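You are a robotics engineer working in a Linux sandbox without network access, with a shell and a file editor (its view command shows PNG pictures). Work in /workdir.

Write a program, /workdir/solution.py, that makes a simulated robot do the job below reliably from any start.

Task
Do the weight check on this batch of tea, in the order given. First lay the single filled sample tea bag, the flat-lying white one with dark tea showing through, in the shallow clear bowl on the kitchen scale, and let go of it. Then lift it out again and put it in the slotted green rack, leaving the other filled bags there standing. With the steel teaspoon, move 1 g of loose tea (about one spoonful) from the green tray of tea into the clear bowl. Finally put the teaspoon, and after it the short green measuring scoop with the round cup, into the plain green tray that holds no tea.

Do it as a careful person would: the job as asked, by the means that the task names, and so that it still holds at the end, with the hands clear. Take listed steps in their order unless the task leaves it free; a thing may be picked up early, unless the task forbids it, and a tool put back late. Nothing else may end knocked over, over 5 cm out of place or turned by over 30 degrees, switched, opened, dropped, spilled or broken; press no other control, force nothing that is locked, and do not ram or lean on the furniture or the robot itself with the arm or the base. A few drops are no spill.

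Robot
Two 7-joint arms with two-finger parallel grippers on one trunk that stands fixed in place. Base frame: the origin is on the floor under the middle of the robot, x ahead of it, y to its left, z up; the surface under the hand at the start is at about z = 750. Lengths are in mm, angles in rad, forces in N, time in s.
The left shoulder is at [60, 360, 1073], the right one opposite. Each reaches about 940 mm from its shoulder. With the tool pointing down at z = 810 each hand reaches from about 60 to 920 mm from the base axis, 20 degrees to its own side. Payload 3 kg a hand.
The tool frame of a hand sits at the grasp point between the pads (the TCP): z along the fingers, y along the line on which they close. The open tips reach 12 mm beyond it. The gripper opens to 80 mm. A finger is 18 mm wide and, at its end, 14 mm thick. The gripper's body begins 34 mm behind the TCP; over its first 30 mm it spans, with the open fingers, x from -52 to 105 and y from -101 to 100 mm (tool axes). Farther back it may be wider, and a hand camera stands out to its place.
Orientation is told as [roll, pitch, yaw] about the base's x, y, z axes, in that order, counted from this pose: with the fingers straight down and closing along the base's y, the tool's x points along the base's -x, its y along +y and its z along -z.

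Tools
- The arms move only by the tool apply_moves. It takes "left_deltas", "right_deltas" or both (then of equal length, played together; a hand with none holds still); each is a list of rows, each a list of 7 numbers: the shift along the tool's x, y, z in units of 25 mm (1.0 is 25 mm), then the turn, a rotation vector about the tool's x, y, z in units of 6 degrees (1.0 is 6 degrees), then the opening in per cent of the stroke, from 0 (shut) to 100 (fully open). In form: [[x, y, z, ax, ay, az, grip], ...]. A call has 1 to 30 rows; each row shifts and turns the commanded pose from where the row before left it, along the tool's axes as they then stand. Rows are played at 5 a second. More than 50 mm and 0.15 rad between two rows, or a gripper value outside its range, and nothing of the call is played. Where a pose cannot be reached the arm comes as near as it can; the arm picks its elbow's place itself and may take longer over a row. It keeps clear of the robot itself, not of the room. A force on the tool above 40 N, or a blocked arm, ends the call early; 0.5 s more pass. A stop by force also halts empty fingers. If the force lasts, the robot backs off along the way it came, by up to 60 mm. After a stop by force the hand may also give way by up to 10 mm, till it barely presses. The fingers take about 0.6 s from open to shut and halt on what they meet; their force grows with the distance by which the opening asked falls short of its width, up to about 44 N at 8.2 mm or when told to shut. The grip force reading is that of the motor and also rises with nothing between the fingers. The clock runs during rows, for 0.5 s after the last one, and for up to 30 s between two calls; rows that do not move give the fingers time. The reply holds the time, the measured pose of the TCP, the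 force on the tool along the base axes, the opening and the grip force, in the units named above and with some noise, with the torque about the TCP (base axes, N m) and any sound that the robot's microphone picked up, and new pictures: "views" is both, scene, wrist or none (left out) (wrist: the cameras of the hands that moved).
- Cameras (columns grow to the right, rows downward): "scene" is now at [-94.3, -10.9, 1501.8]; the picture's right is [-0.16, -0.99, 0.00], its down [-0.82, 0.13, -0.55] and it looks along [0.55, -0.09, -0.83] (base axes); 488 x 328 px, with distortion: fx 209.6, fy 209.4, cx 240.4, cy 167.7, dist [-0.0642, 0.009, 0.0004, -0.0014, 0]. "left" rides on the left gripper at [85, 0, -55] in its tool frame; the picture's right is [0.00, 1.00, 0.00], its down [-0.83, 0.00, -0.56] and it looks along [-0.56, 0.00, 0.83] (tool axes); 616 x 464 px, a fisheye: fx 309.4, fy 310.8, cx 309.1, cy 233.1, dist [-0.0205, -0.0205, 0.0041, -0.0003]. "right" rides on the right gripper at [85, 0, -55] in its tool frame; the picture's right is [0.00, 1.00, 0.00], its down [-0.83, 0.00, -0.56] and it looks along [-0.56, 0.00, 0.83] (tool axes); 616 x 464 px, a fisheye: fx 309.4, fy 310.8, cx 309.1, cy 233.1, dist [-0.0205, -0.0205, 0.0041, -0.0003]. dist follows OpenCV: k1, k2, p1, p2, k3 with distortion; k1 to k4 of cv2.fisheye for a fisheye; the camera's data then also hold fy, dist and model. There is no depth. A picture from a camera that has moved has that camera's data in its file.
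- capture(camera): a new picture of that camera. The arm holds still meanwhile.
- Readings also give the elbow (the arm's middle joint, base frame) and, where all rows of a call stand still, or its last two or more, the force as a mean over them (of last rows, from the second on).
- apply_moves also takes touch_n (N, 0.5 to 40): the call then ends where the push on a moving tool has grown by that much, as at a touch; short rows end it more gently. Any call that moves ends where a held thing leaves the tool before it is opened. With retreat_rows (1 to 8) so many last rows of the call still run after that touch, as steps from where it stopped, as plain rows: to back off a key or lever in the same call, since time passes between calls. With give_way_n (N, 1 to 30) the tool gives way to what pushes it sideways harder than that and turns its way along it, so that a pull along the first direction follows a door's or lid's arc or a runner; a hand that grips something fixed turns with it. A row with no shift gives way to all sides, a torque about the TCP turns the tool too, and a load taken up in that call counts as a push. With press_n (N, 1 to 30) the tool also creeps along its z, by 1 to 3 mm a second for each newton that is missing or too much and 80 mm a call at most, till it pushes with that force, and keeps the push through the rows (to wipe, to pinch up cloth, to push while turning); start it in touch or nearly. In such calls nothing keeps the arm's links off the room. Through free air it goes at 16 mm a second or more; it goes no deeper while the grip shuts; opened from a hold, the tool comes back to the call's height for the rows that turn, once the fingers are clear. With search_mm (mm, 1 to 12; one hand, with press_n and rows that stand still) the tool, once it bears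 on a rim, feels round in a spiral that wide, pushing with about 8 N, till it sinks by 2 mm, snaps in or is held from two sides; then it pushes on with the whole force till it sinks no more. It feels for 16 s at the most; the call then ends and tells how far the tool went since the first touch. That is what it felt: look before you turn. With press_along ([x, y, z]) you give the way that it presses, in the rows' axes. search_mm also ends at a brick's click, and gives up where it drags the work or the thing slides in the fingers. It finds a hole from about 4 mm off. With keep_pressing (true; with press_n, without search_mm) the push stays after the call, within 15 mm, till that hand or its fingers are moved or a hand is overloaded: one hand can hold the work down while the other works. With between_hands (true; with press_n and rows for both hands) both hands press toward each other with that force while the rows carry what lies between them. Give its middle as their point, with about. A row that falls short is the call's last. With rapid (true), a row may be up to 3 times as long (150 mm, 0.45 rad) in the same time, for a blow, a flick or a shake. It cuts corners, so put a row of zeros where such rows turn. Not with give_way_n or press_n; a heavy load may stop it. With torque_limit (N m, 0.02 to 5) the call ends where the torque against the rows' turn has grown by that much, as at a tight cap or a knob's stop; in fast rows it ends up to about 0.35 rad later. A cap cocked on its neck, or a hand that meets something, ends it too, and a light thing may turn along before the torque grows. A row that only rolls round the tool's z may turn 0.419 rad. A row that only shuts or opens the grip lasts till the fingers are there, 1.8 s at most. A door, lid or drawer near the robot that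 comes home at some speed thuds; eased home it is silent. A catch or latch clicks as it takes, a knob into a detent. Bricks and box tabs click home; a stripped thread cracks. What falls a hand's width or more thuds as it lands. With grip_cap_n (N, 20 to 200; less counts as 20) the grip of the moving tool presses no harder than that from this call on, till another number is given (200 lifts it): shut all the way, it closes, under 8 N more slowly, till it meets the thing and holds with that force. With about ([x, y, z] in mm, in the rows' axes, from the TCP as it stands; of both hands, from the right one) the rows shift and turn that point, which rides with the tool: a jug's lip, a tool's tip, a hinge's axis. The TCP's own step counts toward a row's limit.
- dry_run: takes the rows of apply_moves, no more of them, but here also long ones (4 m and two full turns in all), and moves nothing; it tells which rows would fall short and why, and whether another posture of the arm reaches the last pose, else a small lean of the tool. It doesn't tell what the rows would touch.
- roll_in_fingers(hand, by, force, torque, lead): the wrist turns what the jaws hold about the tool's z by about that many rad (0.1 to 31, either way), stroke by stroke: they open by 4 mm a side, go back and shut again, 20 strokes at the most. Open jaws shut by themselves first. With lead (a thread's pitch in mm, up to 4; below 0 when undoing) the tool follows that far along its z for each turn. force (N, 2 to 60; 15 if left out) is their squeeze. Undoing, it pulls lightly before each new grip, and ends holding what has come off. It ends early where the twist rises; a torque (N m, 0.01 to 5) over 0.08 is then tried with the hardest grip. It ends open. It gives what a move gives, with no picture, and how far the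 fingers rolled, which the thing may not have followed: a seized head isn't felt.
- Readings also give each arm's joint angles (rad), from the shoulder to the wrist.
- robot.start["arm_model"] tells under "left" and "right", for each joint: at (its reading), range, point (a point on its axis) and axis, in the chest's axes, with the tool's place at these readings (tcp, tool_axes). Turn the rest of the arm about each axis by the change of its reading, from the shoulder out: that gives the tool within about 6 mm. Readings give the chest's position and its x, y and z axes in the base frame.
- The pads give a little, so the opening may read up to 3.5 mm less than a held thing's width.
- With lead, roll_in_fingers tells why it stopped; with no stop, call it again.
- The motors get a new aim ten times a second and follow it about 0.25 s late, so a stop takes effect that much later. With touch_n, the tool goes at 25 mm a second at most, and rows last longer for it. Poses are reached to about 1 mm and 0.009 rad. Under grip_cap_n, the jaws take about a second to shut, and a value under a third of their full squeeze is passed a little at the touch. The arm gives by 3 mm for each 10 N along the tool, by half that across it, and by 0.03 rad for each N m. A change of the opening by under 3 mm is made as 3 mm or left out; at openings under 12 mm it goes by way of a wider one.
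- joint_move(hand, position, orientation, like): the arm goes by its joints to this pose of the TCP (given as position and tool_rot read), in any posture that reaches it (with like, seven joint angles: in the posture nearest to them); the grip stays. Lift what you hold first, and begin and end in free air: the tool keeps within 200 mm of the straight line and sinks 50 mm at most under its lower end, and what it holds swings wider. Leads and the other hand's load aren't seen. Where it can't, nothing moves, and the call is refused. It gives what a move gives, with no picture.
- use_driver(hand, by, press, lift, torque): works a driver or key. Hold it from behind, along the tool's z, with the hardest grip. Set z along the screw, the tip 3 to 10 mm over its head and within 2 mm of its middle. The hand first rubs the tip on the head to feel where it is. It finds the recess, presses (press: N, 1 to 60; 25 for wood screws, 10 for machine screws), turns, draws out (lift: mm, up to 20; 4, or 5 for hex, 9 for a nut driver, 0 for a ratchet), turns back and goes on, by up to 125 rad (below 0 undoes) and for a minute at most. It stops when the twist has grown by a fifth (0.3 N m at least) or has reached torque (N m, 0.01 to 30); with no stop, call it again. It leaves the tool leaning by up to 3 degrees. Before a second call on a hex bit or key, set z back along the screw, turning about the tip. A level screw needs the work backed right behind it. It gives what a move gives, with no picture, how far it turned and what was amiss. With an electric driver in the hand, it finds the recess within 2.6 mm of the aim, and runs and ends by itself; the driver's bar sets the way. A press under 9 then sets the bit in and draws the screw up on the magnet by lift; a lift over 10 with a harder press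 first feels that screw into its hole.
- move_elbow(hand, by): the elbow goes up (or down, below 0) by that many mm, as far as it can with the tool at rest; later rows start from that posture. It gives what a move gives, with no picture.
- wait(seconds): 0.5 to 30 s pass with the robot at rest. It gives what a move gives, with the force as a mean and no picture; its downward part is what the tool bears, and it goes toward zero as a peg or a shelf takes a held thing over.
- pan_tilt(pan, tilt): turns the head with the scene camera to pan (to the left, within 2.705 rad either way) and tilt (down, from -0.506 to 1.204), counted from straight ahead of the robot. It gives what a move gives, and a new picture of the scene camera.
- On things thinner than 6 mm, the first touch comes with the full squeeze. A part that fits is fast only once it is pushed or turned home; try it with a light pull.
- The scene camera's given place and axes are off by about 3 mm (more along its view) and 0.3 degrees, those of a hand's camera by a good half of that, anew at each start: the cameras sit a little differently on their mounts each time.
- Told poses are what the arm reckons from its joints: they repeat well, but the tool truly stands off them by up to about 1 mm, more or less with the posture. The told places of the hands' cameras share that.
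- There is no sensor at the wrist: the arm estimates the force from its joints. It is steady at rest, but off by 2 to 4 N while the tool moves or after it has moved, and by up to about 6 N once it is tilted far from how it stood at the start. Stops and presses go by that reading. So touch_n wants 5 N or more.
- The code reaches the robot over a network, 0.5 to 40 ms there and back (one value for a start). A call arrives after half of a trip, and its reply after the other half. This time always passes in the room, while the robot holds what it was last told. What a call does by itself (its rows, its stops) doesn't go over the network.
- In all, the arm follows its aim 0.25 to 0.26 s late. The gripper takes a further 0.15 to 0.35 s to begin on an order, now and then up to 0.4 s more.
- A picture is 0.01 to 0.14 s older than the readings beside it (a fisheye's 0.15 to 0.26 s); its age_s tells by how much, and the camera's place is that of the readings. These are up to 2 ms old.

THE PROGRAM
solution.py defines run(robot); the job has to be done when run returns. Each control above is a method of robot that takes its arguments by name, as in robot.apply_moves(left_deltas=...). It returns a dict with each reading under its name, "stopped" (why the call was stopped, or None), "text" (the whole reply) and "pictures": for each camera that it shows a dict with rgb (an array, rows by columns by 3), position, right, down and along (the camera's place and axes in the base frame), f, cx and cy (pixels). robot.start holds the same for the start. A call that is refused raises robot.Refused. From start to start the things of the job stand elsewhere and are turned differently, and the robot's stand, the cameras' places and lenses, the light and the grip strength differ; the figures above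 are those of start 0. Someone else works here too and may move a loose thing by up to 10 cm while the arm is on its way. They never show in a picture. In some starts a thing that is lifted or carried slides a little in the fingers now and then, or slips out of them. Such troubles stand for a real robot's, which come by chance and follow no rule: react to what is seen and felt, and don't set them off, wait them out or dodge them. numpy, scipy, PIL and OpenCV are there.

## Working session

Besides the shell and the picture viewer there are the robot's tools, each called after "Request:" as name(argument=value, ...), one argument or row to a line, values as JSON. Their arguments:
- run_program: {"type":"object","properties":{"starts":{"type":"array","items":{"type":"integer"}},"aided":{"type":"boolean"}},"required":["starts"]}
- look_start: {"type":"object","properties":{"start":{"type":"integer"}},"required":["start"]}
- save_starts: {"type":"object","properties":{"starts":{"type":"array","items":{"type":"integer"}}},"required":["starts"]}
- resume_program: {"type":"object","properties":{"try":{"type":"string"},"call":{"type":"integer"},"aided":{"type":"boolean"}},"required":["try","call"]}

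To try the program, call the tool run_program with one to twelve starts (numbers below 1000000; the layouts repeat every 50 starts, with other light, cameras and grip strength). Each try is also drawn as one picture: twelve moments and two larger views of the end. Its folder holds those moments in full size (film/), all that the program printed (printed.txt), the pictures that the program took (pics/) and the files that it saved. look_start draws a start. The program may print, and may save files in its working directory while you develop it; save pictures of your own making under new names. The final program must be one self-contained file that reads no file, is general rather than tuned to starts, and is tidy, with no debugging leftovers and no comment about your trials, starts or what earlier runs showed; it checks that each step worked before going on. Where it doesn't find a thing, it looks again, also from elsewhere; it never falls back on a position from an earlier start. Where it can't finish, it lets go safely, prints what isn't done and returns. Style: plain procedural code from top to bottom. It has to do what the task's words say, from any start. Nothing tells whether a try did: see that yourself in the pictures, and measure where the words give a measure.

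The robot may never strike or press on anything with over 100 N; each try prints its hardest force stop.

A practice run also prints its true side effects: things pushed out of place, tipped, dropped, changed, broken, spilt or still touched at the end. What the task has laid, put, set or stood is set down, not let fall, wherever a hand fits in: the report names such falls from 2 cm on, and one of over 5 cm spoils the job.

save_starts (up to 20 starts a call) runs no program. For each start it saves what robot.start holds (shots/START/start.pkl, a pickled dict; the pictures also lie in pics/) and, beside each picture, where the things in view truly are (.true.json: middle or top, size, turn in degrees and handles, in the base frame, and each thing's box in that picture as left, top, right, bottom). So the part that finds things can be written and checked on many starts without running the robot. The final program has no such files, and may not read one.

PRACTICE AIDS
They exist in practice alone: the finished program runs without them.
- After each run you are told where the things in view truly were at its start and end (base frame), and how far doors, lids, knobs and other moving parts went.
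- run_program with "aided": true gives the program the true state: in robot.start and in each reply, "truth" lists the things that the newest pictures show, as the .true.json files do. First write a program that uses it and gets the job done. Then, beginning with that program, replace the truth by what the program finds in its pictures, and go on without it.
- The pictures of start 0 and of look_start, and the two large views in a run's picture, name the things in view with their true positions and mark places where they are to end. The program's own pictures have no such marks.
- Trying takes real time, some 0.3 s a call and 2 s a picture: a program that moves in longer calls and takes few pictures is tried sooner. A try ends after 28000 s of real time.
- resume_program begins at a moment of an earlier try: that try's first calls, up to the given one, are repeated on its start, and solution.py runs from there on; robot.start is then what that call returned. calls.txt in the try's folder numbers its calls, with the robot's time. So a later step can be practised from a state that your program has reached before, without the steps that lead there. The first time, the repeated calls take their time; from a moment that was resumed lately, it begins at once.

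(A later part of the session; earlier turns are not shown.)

```bash
cd /workdir && ls && wc -l src/* && ls runs | tail -20
```

```text
__pycache__
dev
log.txt
pics
runs
shots
solution.py
src
start0
tools
view
  213 src/a_head.py
   89 src/b_vision.py
  103 src/c_motion.py
  125 src/d_find.py
  170 src/e_handle.py
  309 src/f_steps.py
 1009 total
024_start63
024_start65
025_start58
025_start60
025_start61
025_start64
025_start66
025_start67
026_start58
026_start64
026_start66
026_start67
026_start68
026_start69
027_start55
027_start57
027_start58
027_start64
027_start68
027_start69
```

```bash
cd /workdir && cat src/a_head.py src/c_motion.py
```

```text
"""Weight check of a batch of tea, done with the right arm and its hand camera.

Lengths are in mm and angles in degrees. The pose of a thing is [x, y, z of what it stands on, yaw].
The pose of a hand is [x, y, z of its TCP, yaw, lean, roll].
"""
import itertools
from types import SimpleNamespace

import cv2
import numpy as np
from scipy.optimize import minimize
from scipy.spatial.transform import Rotation

TABLE = 750.0
DOWN = np.diag([-1.0, 1.0, -1.0])
UP = np.array([0.0, 0.0, 1.0])


class Mishap(Exception):
    """An attempt at a step went wrong."""


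# ---------------------------------------------------------------- geometry

def turn(yaw=0.0, pitch=0.0, roll=0.0):
    return Rotation.from_euler('ZYX', [yaw, pitch, roll], degrees=True).as_matrix()


def axes(yaw=0.0, lean=0.0, roll=0.0):
    """Axes of a hand that points down. A positive lean raises its camera."""
    return turn(yaw, lean, roll) @ DOWN


def wrap(angle, period=360.0):
    return (angle + period / 2) % period - period / 2


def ramp(value, low, high):
    return np.clip((value - low) / (high - low), 0.0, 1.0)


def placed(pose, points):
    """Points given in a thing's own axes, in the base frame."""
    return np.asarray(points, float) @ turn(pose[3]).T + pose[:3]


def lattice(xs, ys, zs):
    return np.stack(np.meshgrid(xs, ys, zs, indexing='ij'), axis=-1).reshape(-1, 3).astype(float)


def oblong(length, width, z):
    return np.array([[length, -width, 2 * z], [length, width, 2 * z], [-length, width, 2 * z],
                     [-length, -width, 2 * z], [length, -width, 2 * z]]) / 2


def arc(radius, z, first=0.0, last=360.0):
    angles = np.radians(np.linspace(first, last, 37))
    return np.column_stack([radius * np.cos(angles), radius * np.sin(angles), np.full(37, z)])


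def mirrored(half):
    """Closed outline from its left half, which is listed from the front end to the back end."""
    half = np.array(half, float)
    return np.vstack([half, half[::-1] * [1, -1, 1], half[:1]])


def trace(outline, spacing):
    """Evenly spaced points on a counter-clockwise outline, and its outward normals there."""
    along = np.concatenate([[0], np.cumsum(np.linalg.norm(np.diff(outline, axis=0), axis=1))])
    marks = np.linspace(0, along[-1], int(along[-1] / spacing) + 1)
    ends = np.column_stack([np.interp(marks, along, outline[:, k]) for k in range(3)])
    normals = np.cross(np.diff(ends, axis=0), UP)
    return (ends[1:] + ends[:-1]) / 2, normals / np.linalg.norm(normals, axis=1, keepdims=True)


def edge(colour, outline, spacing, inside, outside, weight=1.0):
    """Part of a shape: the colour is there just inside the outline, and is not there just outside it."""
    points, normals = trace(outline, spacing)
    inner = np.vstack([points - depth * normals for depth in inside])
    outer = np.vstack([points + depth * normals for depth in outside])
    weights = np.concatenate([np.full(len(inner), 0.5 / len(inner)), np.full(len(outer), -0.5 / len(outer))])
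    return colour, np.vstack([inner, outer]), weight * weights


def fill(colour, points, weight):
    """Part of a shape: the colour is there at all these points."""
    return colour, points, np.full(len(points), weight / len(points))


# ---------------------------------------------------------------- what the things look like

SPOON_OUTLINE = mirrored([[69.5, 1.2, 7.5], [68.7, 4.9, 7.3], [65, 8.7, 7], [58.6, 12, 6.8], [51, 14.2, 6.8],
                          [44, 14.6, 7.2], [36.6, 13.4, 8], [30.6, 10.9, 9], [26.4, 7.2, 10.3], [23.6, 3, 11.3],
                          [18, 2.3, 12], [9, 2, 11], [-15, 3, 7], [-45, 4, 2.5], [-66, 4.2, 2], [-70, 2.5, 3]])
SCOOP_OUTLINE = np.vstack([[[49, -4.5, 25], [49, 4.5, 25]], arc(25.2, 25, 17, 343), [[49, -4.5, 25]]])
RACK_FRONT = np.array([[40, 151, 41], [-75, 151, 43], [-85, 125, 45], [-85, -125, 45], [-75, -151, 43], [40, -151, 41]])
TRAY = [edge('greenish', oblong(289, 155, 60), 6, (2, 6), (2, 5), 0.5),
        fill('green', trace(oblong(262, 128, 57), 8)[0], 0.25)]
STAIN = lattice([15, 25, 35], [-20, -10, 0, 10, 20], [12])
TRAY_INSIDE = lattice(np.arange(-100, 101, 10), np.arange(-36, 37, 12), [30])

# For each kind of thing: its parts, and the angle after which it looks the same again.
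SHAPES = {
    'tea tray': (TRAY + [fill('dark', TRAY_INSIDE, 0.25)], 180),
    'plain tray': (TRAY + [fill('greenish', TRAY_INSIDE, 0.25)], 180),
    'rack': ([edge('pale', RACK_FRONT, 4, (2, 6, 10), (2, 6, 10))], 360),
    'basket': ([edge('pink', oblong(312, 136, 73), 6, (2, 5), (2, 6))], 180),
    'bowl': ([edge('white', arc(79.5, 70), 4, (2, 6, 12), (2, 6), 0.8),
              fill('white', lattice(np.arange(-45, 46, 15), np.arange(-45, 46, 15), [45]), 0.2)], 1),
    'bag': ([edge('grey', oblong(100, 72, 6), 4, (3, 8, 16), (3, 8), 0.95),
             fill('dim', STAIN, 0.05), fill('dim', STAIN * [-1, 1, 1], -0.05)], 360),
    'bag in bowl': ([edge('dim', oblong(42, 64, 14) + [25, 0, 0], 4, (4, 9, 15), (5, 10))], 360),
    'spoon': ([edge('steel', SPOON_OUTLINE, 2, (1.2, 2.2), (1.5, 4, 7), 0.85),
               fill('steel', lattice(np.arange(34, 61, 4), [-6, -2, 2, 6], [8]), 0.15)], 360),
    'scoop': ([edge('greenish', SCOOP_OUTLINE, 2, (1.5, 4), (1.5, 4, 8), 0.8),
               fill('greenish', lattice(np.arange(28, 47, 3), [-2, 2], [25]), 0.1),
               fill('green', arc(18, 22), 0.1)], 360),
    'fallen scoop': ([edge('greenish', arc(1, 22) * [26, 19, 1], 2, (3, 7, 11), (5, 10, 18, 28), 0.85),
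                      fill('green', arc(8, 22), 0.15)], 180),
    'spoon in tray': ([edge('not green', SPOON_OUTLINE, 2, (1.2, 2.2), (1.5, 4, 7))], 360),
    'scoop in tray': ([edge('contour', arc(25.2, 25), 2, (0,), (-6, -4, 4))], 1),
}


# ---------------------------------------------------------------- how much room the things and the hand take

# Rounded boxes (middle x, half length, half width, corner radius, height). A box that is lower than the
# one before it is a hollow in that one.
TRAY_BOXES = [(0, 145, 78, 8, 60), (0, 131, 64, 8, 42), (0, 125, 58, 8, 22)]
BOXES = {
    'tea tray': TRAY_BOXES[:2],
    'plain tray': TRAY_BOXES + [(0, 119, 52, 8, 3)],
    'rack': [(162, 247, 151, 10, 47), (-66, 18, 120, 0, 64), (157, 205, 117, 0, 26), (232, 177, 130, 0, 126)],
    'basket': [(0, 156, 68, 8, 73), (63, 93, 50, 0, 95)],
    'bowl': [(0, 112, 112, 112, 32), (0, 80, 80, 80, 70), (0, 70, 70, 70, 54), (0, 61, 61, 61, 43),
             (0, 52, 52, 52, 35)],
    'bag': [(0, 50, 36, 0, 17)],
    'spoon': [(-22, 48, 5, 0, 12), (47, 23, 15, 12, 13)],
    'scoop': [(36, 13, 7, 0, 24), (0, 26, 26, 26, 25)],
}
HAND = np.vstack([lattice([-23, 0, 23], np.linspace(-101, 101, 27), [-34]),
                  lattice([-31, 31], np.linspace(-101, 101, 27), [-50, -75, -100]),
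                  lattice([-52, -40], [-18, -6, 6, 18], [-46, -84]),
                  lattice([75, 88, 100, 113], [-19, -6, 6, 19], [-52, -85])])
CAMERA = np.array([85.0, 0.0, -55.0])
SHOULDER = np.array([60.0, -360.0, 1073.0])


def ground(things, points, margin=0.0):
    """Height of the table, or of what stands on it, under these points; things count as wider by the margin."""
    top = np.full(points.shape[:-1], TABLE)
    for kind, pose in things.items():
        local = (points - pose[:3]) @ turn(pose[3])
        relief, before = np.full(top.shape, -np.inf), 0
        for middle, length, width, radius, height in BOXES[kind]:
            x, y = np.abs(local[..., 0] - middle) - length + radius, np.abs(local[..., 1]) - width + radius
            outside = np.hypot(np.maximum(x, 0), np.maximum(y, 0)) + np.minimum(np.maximum(x, y), 0) - radius
            relief[outside < (margin if height > before else -margin)] = height
            before = height
        top = np.maximum(top, pose[2] + relief)
    return top


def without(things, *kinds):
    return {kind: pose for kind, pose in things.items() if kind not in kinds}


def carried(hand, points):
    """Points given in the tool's axes, in the base frame."""
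    return np.asarray(points, float) @ axes(*hand[3:]).T + hand[:3]


def finger_points(opening):
    tips = lattice([-9, 0, 9], opening / 2 + np.array([0, 7, 14]), [12, -10])
    knuckles = lattice([-10, 10], [opening / 2 + 26], [-22])
    one = np.vstack([tips, knuckles])
    return np.vstack([one, one * [1, -1, 1]])


def headroom(things, points, margin):
    """How far these points may sink before one of them meets something."""
    return np.min(points[..., 2] - ground(things, points, margin))


def slack(things, hand, opening):
    """How far the hand may sink from this pose."""
    return min(headroom(things, carried(hand, HAND), 5) - 3, headroom(things, carried(hand, finger_points(opening)), 2) + 1)


def fits(things, hand, opening):
    return within_reach(hand) and slack(things, hand, opening) >= 0


def easy_yaw(hand):
    """The hand's yaw at which the wrist stands in the middle of its range."""
    return 45 + np.degrees(np.arctan2(hand[1] - SHOULDER[1], hand[0] - SHOULDER[0]))


def unwound(hand):
    """The same pose, with its yaw counted the way the wrist can get there."""
    hand = np.array(hand, float)
    hand[3] = easy_yaw(hand) + wrap(hand[3] - easy_yaw(hand))
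    return hand


def stretch(hand):
    """Distance from the shoulder to the wrist; the arm is straight at about 720."""
    wrist = (carried(hand, [0, 0, -207]) - SHOULDER) @ axes(*hand[3:])
    return np.hypot(np.hypot(wrist[0], wrist[1]) - 88, wrist[2])


def within_reach(hand):
    return stretch(hand) < 712


# ---------------------------------------------------------------- moving

def hand_pose(job, side='right'):
    roll, lean, yaw = np.degrees(job.reply[side + '_tool_rot'])
    hand = np.array([*job.reply[side + '_position'], yaw, lean, roll])
    return unwound(hand) if side == 'right' else hand


def raised(hand, by):
    return hand + [0, 0, by, 0, 0, 0]


def rows_along(start, goals, opening, step, twist):
    rows = []
    for goal in goals:
        change = np.asarray(goal, float) - start
        count = int(max(np.linalg.norm(change[:3]) / step, np.linalg.norm(change[3:]) / twist)) + 1
        poses = np.linspace(start, goal, count + 1)
        for before, after in zip(poses, poses[1:]):
            frame = axes(*before[3:])
            spin = Rotation.from_matrix(frame.T @ axes(*after[3:])).as_rotvec(degrees=True)
            rows.append([*((after - before)[:3] @ frame / 25), *(spin / 6), opening / 0.8])
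        start = poses[-1]
    return [[float(value) for value in row] for row in rows]


def move(job, goals, opening=None, step=35, twist=7, rest=0, side='right', **options):
    """Move the hand through these poses and rest there for some rows. Returns why it stopped early, if it did."""
    if opening is not None:
        job.opening[side] = opening
    rows = rows_along(hand_pose(job, side), goals, job.opening[side], step, twist)
    rows += [[0.0] * 6 + [job.opening[side] / 0.8]] * rest
    for first in range(0, len(rows), 30):
        job.reply = job.robot.apply_moves(**{side + '_deltas': rows[first:first + 30]}, **options)
        if job.reply['stopped']:
            return job.reply['stopped']
    return None


def move_freely(job, goals, side='right', **options):
    """A move that should meet nothing and arrive."""
    stopped = move(job, goals, side=side, **options)
    if stopped:
        raise Mishap(stopped)
    if goals and np.abs(hand_pose(job, side) - goals[-1]).max() > 8:
        raise Mishap('the hand did not get there')


def drawn_in(hand):
    """The pose, shifted toward the shoulder if it is out of reach."""
    toward = (SHOULDER - hand[:3]) * [1, 1, 0]
    return hand if within_reach(hand) else hand + [*toward / np.linalg.norm(toward) * (stretch(hand) - 700), 0, 0, 0]


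def travel(job, goal, load=(), **options):
    """Go up, across and down to a pose, keeping the hand and the points of its load clear of everything."""
    start, goal = hand_pose(job), unwound(goal)
    body = np.vstack([HAND, finger_points(job.reply['right_opening']), *load])
    way = np.linspace(start, goal, 25)
    detour = [drawn_in(hand) for hand in way[4:-1:4] if not within_reach(hand)]
    lacks = [(hand[2], 22 - headroom(job.things, carried(hand, body), 12)) for hand in [*way, *detour]]
    if max(lack for _, lack in lacks) <= 0:
        return move_freely(job, [*detour, goal], **options)
    height = max(z + lack for z, lack in lacks)
    move_freely(job, [raised(hand, max(height - hand[2], 0)) for hand in (start, *detour, goal)] + [goal], **options)


def unwind(job):
    """Bring the arm back to its usual posture, high above the table, if its shoulder has wound up."""
    if abs(job.reply['right_joint angles'][2]) > 1.4:
        hand = hand_pose(job)
        move(job, [raised(hand, 1030 - hand[2])])
        job.reply = job.robot.joint_move(hand='right', position=[600, -200, 1030], orientation=[0, 0, 0],
                                         like=[0.2, 0.3, 0, 1.7, 0, 1.1, 0.2])


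def reachable(job, goal):
    rows = rows_along(hand_pose(job), [raised(goal, 80), goal], job.opening['right'], 150, 30)
    return 'fall short' not in job.robot.dry_run(right_deltas=rows)['text']


def cheapest(job, options):
    """Of (cost, hand pose, ...) options, the one with the least cost that the arm can take."""
    for option in sorted(options, key=lambda option: option[0])[:25]:
        if reachable(job, option[1]):
            return option
    return None


def shifted_camera(picture, shift):
    return {**picture, 'position': picture['position'] + shift @ [picture['right'], picture['down'], picture['along']]}


def look(job):
    """A picture from the right hand, once it has come to rest. The elbow is raised first if it has swung aside."""
    if abs(job.reply['right_joint angles'][2]) > 0.45:
        job.reply = job.robot.move_elbow(hand='right', by=200)
    move(job, [], rest=1)
    picture = job.robot.capture(camera='right')['pictures']['right']
    picture['maps'] = colour_maps(picture, job.reply['right_opening'])
    return shifted_camera(picture, job.camera_shift)
```

```bash
cd /workdir && cat src/b_vision.py src/d_find.py
```

```text
# ---------------------------------------------------------------- seeing

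def project(picture, points):
    """Columns and rows at which a hand's fisheye camera shows these points."""
    seen = (points - picture['position']) @ np.array([picture['right'], picture['down'], picture['along']]).T
    radius = np.hypot(seen[..., 0], seen[..., 1]) + 1e-9
    angle = np.minimum(np.arctan2(radius, seen[..., 2]), 1.5)
    scale = angle * np.polyval([*picture['dist'][3::-1], 1.0], angle ** 2) / radius
    return picture['f'] * scale * seen[..., 0] + picture['cx'], picture['fy'] * scale * seen[..., 1] + picture['cy']


def sample(picture, image, points):
    """Values of an image from this picture at points of the base frame."""
    columns, rows = (np.atleast_2d(values).astype(np.float32) for values in project(picture, points))
    values = cv2.remap(image, columns, rows, cv2.INTER_LINEAR)
    return values if points.ndim == 3 else values[0]


def colour_maps(picture, opening):
    """For each colour a map that is +1 where it shows, -1 where it doesn't, and 0 where the hand hides the view."""
    rgb = cv2.GaussianBlur(picture['rgb'].astype(np.float32), (0, 0), 0.6) + 4
    red, blue = np.log(rgb[..., 0] / rgb[..., 1]), np.log(rgb[..., 2] / rgb[..., 1])
    light = rgb.max(axis=2)
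    neutral = ramp(np.abs(red), 0.25, 0.1) * ramp(np.abs(blue), 0.3, 0.15)
    shade = cv2.GaussianBlur(np.log(rgb + 20), (0, 0), 0.8)
    slope = np.linalg.norm(np.gradient(shade, axis=(0, 1)), axis=(0, 3))
    maps = {
        'contour': ramp(slope, 0.02, 0.08),
        'red': ramp(red, 0.15, 0.35) * ramp(blue, 0.2, 0.1) * ramp(blue, -0.4, -0.25),
        'pink': ramp(red, 0.12, 0.3) * ramp(blue, 0.06, 0.16),
        'green': ramp(red, -0.03, -0.17) * ramp(blue, -0.45, -0.65) * ramp(light, 45, 70),
        'greenish': ramp(red, 0.0, -0.1) * ramp(light, 55, 85),
        'pale': ramp(red, 0.05, -0.08) * ramp(blue, -0.12, -0.25) * ramp(blue, -0.8, -0.6),
        'white': neutral * ramp(light, 95, 135),
        'grey': neutral * ramp(light, 65, 95),
        'steel': ramp(red, 0.42, 0.2) * (0.6 + 0.4 * ramp(light, 70, 110)) * ramp(red, -0.3, -0.15),
        'not green': ramp(red, -0.3, -0.1) * ramp(red, 0.42, 0.2),
        'dark': ramp(light, 105, 70),
        'dim': ramp(np.abs(red), 0.3, 0.15) * 3 * np.log(230 / np.clip(light, 90, 230)),
    }
    rows, columns = np.indices(light.shape)
    across, down = (columns - picture['cx']) / picture['f'], (rows - picture['cy']) / picture['fy']
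    fingers = (down > 0.24) & (np.abs(across) > np.arctan(opening / 220) - 0.04)
    free = (np.hypot(across, down) < 1.05) & (down < 0.5) & ~fingers
    return {name: ((2 * image - 1) * free).astype(np.float32) for name, image in maps.items()}


def likeness(picture, kind, pose):
    """How well the picture shows this kind of thing at this pose: 1 at the best, 0 for a blank."""
    return sum(weights @ sample(picture, picture['maps'][colour], placed(pose, points))
               for colour, points, weights in SHAPES[kind][0])


def sharpen(picture, kind, pose):
    """The best pose close to a rough one, and its likeness."""
    def shifted(step):
        return pose + [step[0], step[1], 0, step[2] * (SHAPES[kind][1] > 1)]
    best = minimize(lambda step: -likeness(picture, kind, shifted(step)), np.zeros(3), method='Nelder-Mead',
                    options={'initial_simplex': np.vstack([np.zeros(3), np.diag([2.5, 2.5, 2.0])]) - 0.5,
                             'xatol': 0.1, 'fatol': 1e-4})
    return shifted(best.x), -best.fun


def search(picture, kind, middle, reach, supports):
    """Best pose within reach of the middle for a thing on the table or in one of the supports, and its likeness."""
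    cell = 2.5
    parts, period = SHAPES[kind]
    border = int(max(np.linalg.norm(points[:, :2], axis=1).max() for _, points, _ in parts) / cell) + 2
    steps = cell * np.arange(-int(reach / cell) - border, int(reach / cell) + border + 1)
    floor = lattice(middle[0] + steps, middle[1] + steps, [0]).reshape(len(steps), len(steps), 3)
    floor[..., 2] = ground(supports, floor)
    plans = [cv2.GaussianBlur(sample(picture, picture['maps'][colour], floor + UP * points[:, 2].mean()), (0, 0), 0.6)
             for colour, points, _ in parts]
    floor = floor[border:-border, border:-border]
    found = []
    for yaw in range(0, period, 4):
        total = 0
        for plan, (_, points, weights) in zip(plans, parts):
            kernel = np.zeros((2 * border + 1, 2 * border + 1), np.float32)
            cells = np.rint(points @ turn(yaw).T / cell).astype(int) + border
            np.add.at(kernel, (cells[:, 0], cells[:, 1]), weights)
            total = total + cv2.filter2D(plan, -1, kernel)[border:-border, border:-border]
        total = np.where(floor[..., 2] < TABLE + 50, total, -1)
        at = np.unravel_index(np.argmax(total), total.shape)
        found.append((total[at], np.array([*floor[at], wrap(yaw, period) if period > 1 else 0])))
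    found.sort(key=lambda entry: -entry[0])
    return max((sharpen(picture, kind, pose) for _, pose in found[:4]), key=lambda entry: entry[1])


# ---------------------------------------------------------------- finding the things

CONTAINERS = ('tea tray', 'plain tray', 'rack', 'basket', 'bowl')
LOOSE = ('bag', 'spoon', 'scoop')
LEAST_LIKENESS = {'tea tray': 0.55, 'plain tray': 0.6, 'rack': 0.7, 'basket': 0.33, 'bowl': 0.6,
                  'bag': 0.68, 'bag in bowl': 0.45, 'spoon': 0.6, 'spoon in tray': 0.47, 'scoop': 0.75,
                  'scoop in tray': 0.52, 'fallen scoop': 0.8}
LEAST_IN_PASSING = {'tea tray': 0.17, 'plain tray': 0.23, 'rack': 0.3, 'bowl': 0.4}
# Where a thing looks different: the container, the shape to look for there, and how far from its middle.
LOOKS_INSIDE = {'bag': ('bowl', 'bag in bowl', 18), 'spoon': ('plain tray', 'spoon in tray', 90),
                'scoop': ('plain tray', 'scoop in tray', 110)}
VIEW_HEIGHT = {'tea tray': 320, 'plain tray': 320, 'rack': 280, 'basket': 340, 'bowl': 250,
               'bag': 200, 'spoon': 200, 'scoop': 190}
OVERVIEWS = np.array([[560, -380, 1030, 0, 20, 0], [690, -350, 1030, 0, 10, 0], [690, -30, 1030, 0, 8, 0],
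                      [560, -50, 1030, 0, 20, 0], [500, 130, 1030, 0, 12, 0]], float)
OTHER_OVERVIEWS = np.array([[480, 60, 960, 0, 15, 0], [620, 60, 990, 0, 0, 0], [660, -160, 980, 0, 10, 0],
                            [480, -180, 960, 0, 15, 0], [640, -450, 990, 0, 10, 0], [480, -450, 960, 0, 15, 0]], float)


def inside(pose, place, things):
    x, y, _ = (pose[:3] - things[place][:3]) @ turn(things[place][3])
    middle, length, width, _, _ = BOXES[place][2]
    return abs(x - middle) < length and abs(y) < width and pose[2] < TABLE + 46


def lies_in(job, kind, place):
    return inside(job.things[kind], place, job.things)


def spot(job, picture, kind, middle, reach):
    """Pose of a thing in a picture, and by how much its likeness is above the least that counts."""
    supports = without(job.things, *LOOSE) if kind in LOOSE else {}
    pose, score = search(picture, kind, middle, reach, supports)
    found = [(pose, score - LEAST_LIKENESS[kind])]
    if kind == 'scoop' and found[0][1] <= 0:
        pose, score = search(picture, 'fallen scoop', middle, reach, supports)
        if ground(supports, pose[:3], 8) == TABLE:
            found.append((pose, min(score - LEAST_LIKENESS['fallen scoop'], 0.01)))
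    place, shape, spread = LOOKS_INSIDE.get(kind, (None, None, None))
    if place in supports and np.linalg.norm(supports[place][:2] - middle[:2]) < reach:
        pose, score = search(picture, shape, supports[place], spread, supports)
        if inside(pose, place, supports):
            found.append((pose, score - LEAST_LIKENESS[shape]))
    return max(found, key=lambda entry: entry[1])


def survey(job, kinds):
    """Look over the table for these things, from a second round of places if any of them doesn't show."""
    for overviews in (OVERVIEWS, OTHER_OVERVIEWS):
        pictures = []
        for hand in overviews:
            travel(job, hand, opening=80)
            pictures.append(look(job))
        missing = []
        for kind in kinds:
            pose, surplus = max((spot(job, picture, kind, picture['position'] + [40, 0, 0], 260) for picture in pictures),
                                key=lambda entry: entry[1])
            if surplus > 0:
                job.things[kind] = pose
            else:
                missing.append(kind)
        kinds = missing
        if not kinds:
            return
    raise Mishap('the ' + ' and the '.join(kinds) + ' cannot be found')


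def hand_with_camera_at(place, yaw, lean):
    return np.array([*(place - axes(yaw, lean) @ CAMERA), yaw, lean, 0])


def viewpoint(pose, height):
    """A pose within reach from which the camera sees a thing from as straight above as it can."""
    for lean in range(15, -30, -5):
        hand = hand_with_camera_at(pose[:3] + [-height * np.tan(np.radians(22 - lean)), 0, height], 0, lean)
        if within_reach(hand):
            break
    return hand


def locate(job, kind):
    """Measure a thing from close above. If it isn't where it was, search the table for it."""
    for _ in range(4):
        before = job.things[kind]
        travel(job, viewpoint(before, VIEW_HEIGHT[kind]), opening=80)
        picture = look(job)
        pose, surplus = spot(job, picture, kind, before, 130)
        if surplus <= 0:
            survey(job, [kind])
            continue
        job.things[kind] = pose
        if np.linalg.norm(pose[:2] - before[:2]) < 45:
            return picture
    raise Mishap(f'the {kind} cannot be made out')


def check_in_passing(job, picture, kind):
    """See that a container is still in its place. The hand hides part of it, so it isn't doubted more than twice."""
    before = job.things[kind]
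    pose, score = search(picture, kind, before, 110, {})
    still = likeness(picture, kind, before)
    elsewhere = score > still + 0.1 and np.linalg.norm(pose[:2] - before[:2]) > 12
    if (elsewhere or still < LEAST_IN_PASSING[kind]) and job.doubts.count(kind) < 2:
        job.doubts.append(kind)
        raise Mishap(f'the {kind} seems to have been moved')


def calibrate_camera(job):
    """Find how the camera sits on its mount: seen from two sides, the bowl has to show at one and the same place."""
    bowl = job.things['bowl']
    pictures = []
    for yaw in (-90, 90):
        travel(job, hand_with_camera_at(bowl[:3] + UP * 235, yaw, 22))
        pictures.append(look(job))

    def misfit(guess):
        pose = bowl + [*guess[3:], 0, 0]
        return -sum(likeness(shifted_camera(picture, guess[:3]), 'bowl', pose) for picture in pictures) / 2

    best = minimize(misfit, np.zeros(5), method='Powell', bounds=[(-12, 12)] * 5, options={'xtol': 0.05, 'ftol': 1e-5})
    if -best.fun > LEAST_LIKENESS['bowl']:
        job.camera_shift = job.camera_shift + best.x[:3]
        job.things['bowl'] = bowl + [*best.x[3:], 0, 0]
```

```bash
cd /workdir && cat src/e_handle.py
```

```text
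# ---------------------------------------------------------------- picking up and setting down

def grips(offsets, spins, leans, rolls, opening, cap, skew_cost=0.0):
    """Ways to hold a thing, the better ones first in each list. Offset and spin are the hand's, in the thing's axes."""
    return [SimpleNamespace(offset=np.array(offset, float), spin=spin, lean=lean, roll=roll, opening=opening, cap=cap,
                            cost=2 * offsets.index(offset) + 0.25 * abs(lean - leans[0]) + 0.8 * abs(roll)
                            + skew_cost * abs(wrap(spin, 180)))
            for offset, spin, lean, roll in itertools.product(offsets, spins, leans, rolls)]


BAG_PINCHES = [(10, 0, 17), (0, 0, 17), (22, 0, 17), (30, 0, 17), (30, 8, 17), (30, -8, 17), (-12, 0, 17), (-24, 0, 17)]
BAG_GRIPS = grips(BAG_PINCHES, range(0, 360, 15), (0, -10, 10), (0,), 42, 20)
BAG_GRIPS_FOR_RACK = grips(BAG_PINCHES, (90, -90), (-10, 0, -15), (0,), 42, 20)
SPOON_GRIPS = {side: grips([(-15, 0, 16 + abs(side))], (180,), (20,), (6 * side,), 26, 200) for side in (-1, 0, 1)}
SPOON_GRIP = SPOON_GRIPS[0][0]
SPOON_NECK_GRIPS = [grip for roll, height in ((0, 14), (10, 17), (15, 18), (20, 19.5))
                    for grip in grips([(11, 0, height)], (0, 180), (0, 10), {roll, -roll}, 20, 200)]
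SCOOP_SPINS = [half + spin for half in (0, 180) for spin in range(-54, 55, 18)]
SCOOP_GRIPS = grips([(0, 0, 27)], SCOOP_SPINS, (0, -10, 10, -20, 20), (0, 5, -5, 10, -10, 15, -15), 68, 20, 0.05)

# The openings that show that a thing is held, the one that frees it, and the points of it that touch down first.
HELD_OPENING = {'bag': (0.7, 12), 'spoon': (1, 12), 'scoop': (10, 58)}
RELEASE_OPENING = {'bag': 32, 'spoon': 18, 'scoop': 59}
UNDERSIDE = {
    'bag': lattice([-5, 20], [-8, 8], [-3]),
    'spoon': np.vstack([SPOON_OUTLINE - [0, 0, 2], [[35, 0, 3], [45, 0, 0], [55, 0, 0.5], [63, 0, 2]]]),
    'scoop': np.vstack([SCOOP_OUTLINE[::3] - [0, 0, 2], arc(14, 0)[::3]]),
}


def hand_for(pose, grip):
    return unwound([*placed(pose, grip.offset), pose[3] + grip.spin, grip.lean, grip.roll])


def in_tool(grip, points):
    return (np.asarray(points, float) - grip.offset) @ axes(grip.spin, grip.lean, grip.roll)


def awkwardness(things, hand):
    """Cost of a pose for being close to other things, and for the stretch of the arm and the twist of its wrist."""
    closeness = min(max(0, 18 - headroom(things, carried(hand, HAND), 14)), 30)
    twist = abs(hand[3] - easy_yaw(hand))
    return closeness / 2 + max(0, stretch(hand) - 695) / 2 + twist / 60 + max(0, twist - 140) / 3


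def choose_grip(job, kind, choices):
    others = without(job.things, kind)
    hands = [(hand_for(job.things[kind], grip), grip) for grip in choices]
    best = cheapest(job, [(grip.cost + awkwardness(others, hand), hand, grip)
                          for hand, grip in hands if fits(others, hand, grip.opening)])
    return best and best[2]


def holding(job):
    return job.held is not None and HELD_OPENING[job.held][0] < job.reply['right_opening'] < HELD_OPENING[job.held][1]


def check_hold(job):
    if not holding(job):
        raise Mishap(f'the {job.held} is not in the fingers')


def agree(pose, other):
    return np.linalg.norm(pose[:2] - other[:2]) < 12 and abs(wrap(pose[3] - other[3])) < 10


def approach(job, kind, choices):
    """Bring the open fingers over a thing and see that it is still there; follow it if it isn't. Returns the grip."""
    unmoved = False
    for _ in range(5):
        grip = choose_grip(job, kind, choices)
        if not grip:
            raise Mishap(f'there is no room to take the {kind}')
        before = job.things[kind]
        travel(job, raised(hand_for(before, grip), 55), opening=grip.opening)
        pose, surplus = spot(job, look(job), kind, before, 120)
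        if surplus > -0.1 and agree(pose, before):
            job.things[kind] = before + [*(pose - before)[:3] / 2, wrap(pose[3] - before[3]) / 2]
            return grip
        if unmoved:
            return grip
        if surplus > 0:
            job.things[kind] = pose
        locate(job, kind)
        unmoved = agree(job.things[kind], before)
    raise Mishap(f'the {kind} does not stay in place')


def pick_up(job, kind, choices):
    grip = approach(job, kind, choices)
    hand = hand_for(job.things[kind], grip)
    hand[3] = hand_pose(job)[3] + wrap(hand[3] - hand_pose(job)[3])
    move_freely(job, [raised(hand, 36)])
    deeper = 4 if kind == 'spoon' else 0
    touched = move(job, [raised(hand, 8)], step=5, touch_n=8) or move(job, [raised(hand, -deeper)], step=2, touch_n=6)
    if hand_pose(job)[2] > hand[2] + 6:
        raise Mishap(f'the fingers met something above the {kind}')
    if touched and kind != 'bag':
        move(job, [raised(hand_pose(job), 1.2)])
    move(job, [], opening=0, rest=1, grip_cap_n=grip.cap)
    move(job, [], rest=3)
    job.held, job.grip, job.source, job.origin = kind, grip, hand_pose(job), job.things.pop(kind)
    job.middle, job.load = in_tool(grip, [0, 0, 0]), in_tool(grip, UNDERSIDE[kind])
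    job.droop, job.laden = 0.0, False
    check_hold(job)
    move_freely(job, [raised(hand_pose(job), 60)], step=12)
    check_hold(job)


def carry(job, goal, **options):
    """Travel with the held thing, leaving room for it to pivot in the fingers."""
    travel(job, goal, [job.load @ turn(0, pivot) for pivot in (-20, 0, 20)], **options)
    check_hold(job)


def carry_round(job, goal):
    """Carry by way of the bare strip in front of the containers, where a thing that slips does the least harm."""
    lane = job.things['rack'][0] - 80
    if abs(goal[1] - hand_pose(job)[1]) > 80:
        for hand in (hand_pose(job), goal):
            carry(job, drawn_in(np.array([lane, hand[1], TABLE + 90, *hand[3:]])))
    carry(job, goal)


def pose_of_held(job, hand):
    """Where the held thing will lie if it is let go at this pose of the hand."""
    middle = carried(hand, job.middle)
    return np.array([*middle[:2], ground(without(job.things, *LOOSE), middle), wrap(hand[3] - job.grip.spin)])


def choose_drop(job, place, spots, spins, leans, rolls):
    """The pose that sets the held thing down most nearly flat at one of these spots of a container."""
    container, options = job.things[place], []
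    for (rank, spot_in_place), spin, lean, roll in itertools.product(enumerate(spots), spins, leans, rolls):
        target = placed(container, [*spot_in_place, 0])
        hand = unwound([*target, container[3] + spin, lean, roll])
        hand[:2] += (target - carried(hand, job.middle))[:2]
        hand[2] += 1 - headroom(job.things, carried(hand, job.load), 2)
        fall = max(0, -slack(job.things, hand, RELEASE_OPENING[job.held]))
        hand[2] += fall
        if fall < 12 and within_reach(hand):
            options.append((3 * carried(hand, job.middle)[2] + rank + abs(roll) / 3 + awkwardness(job.things, hand), hand))
    best = cheapest(job, options)
    if not best:
        raise Mishap(f'there is no room for the {job.held} in the {place}')
    return best[1]


def set_down(job, hand):
    """Lower the held thing to this pose or till it touches, let go of it and draw back."""
    carry(job, raised(hand, 14))
    move(job, [hand], step=2.5, touch_n=6)
    job.things[job.held] = pose_of_held(job, hand_pose(job))
    move(job, [], opening=RELEASE_OPENING[job.held], rest=3)
    job.held = None
    move_freely(job, [raised(hand_pose(job), 45)], step=12)


def put_in(job, place, spots, spins, leans, rolls=(0,)):
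    """Set the held thing down in a container, and see that it lies there."""
    kind = job.held
    hand = choose_drop(job, place, spots, spins, leans, rolls)
    carry_round(job, raised(hand, 70))
    check_in_passing(job, look(job), place)
    set_down(job, hand)
    locate(job, kind)
    if not lies_in(job, kind, place):
        raise Mishap(f'the {kind} is not in the {place}')
```

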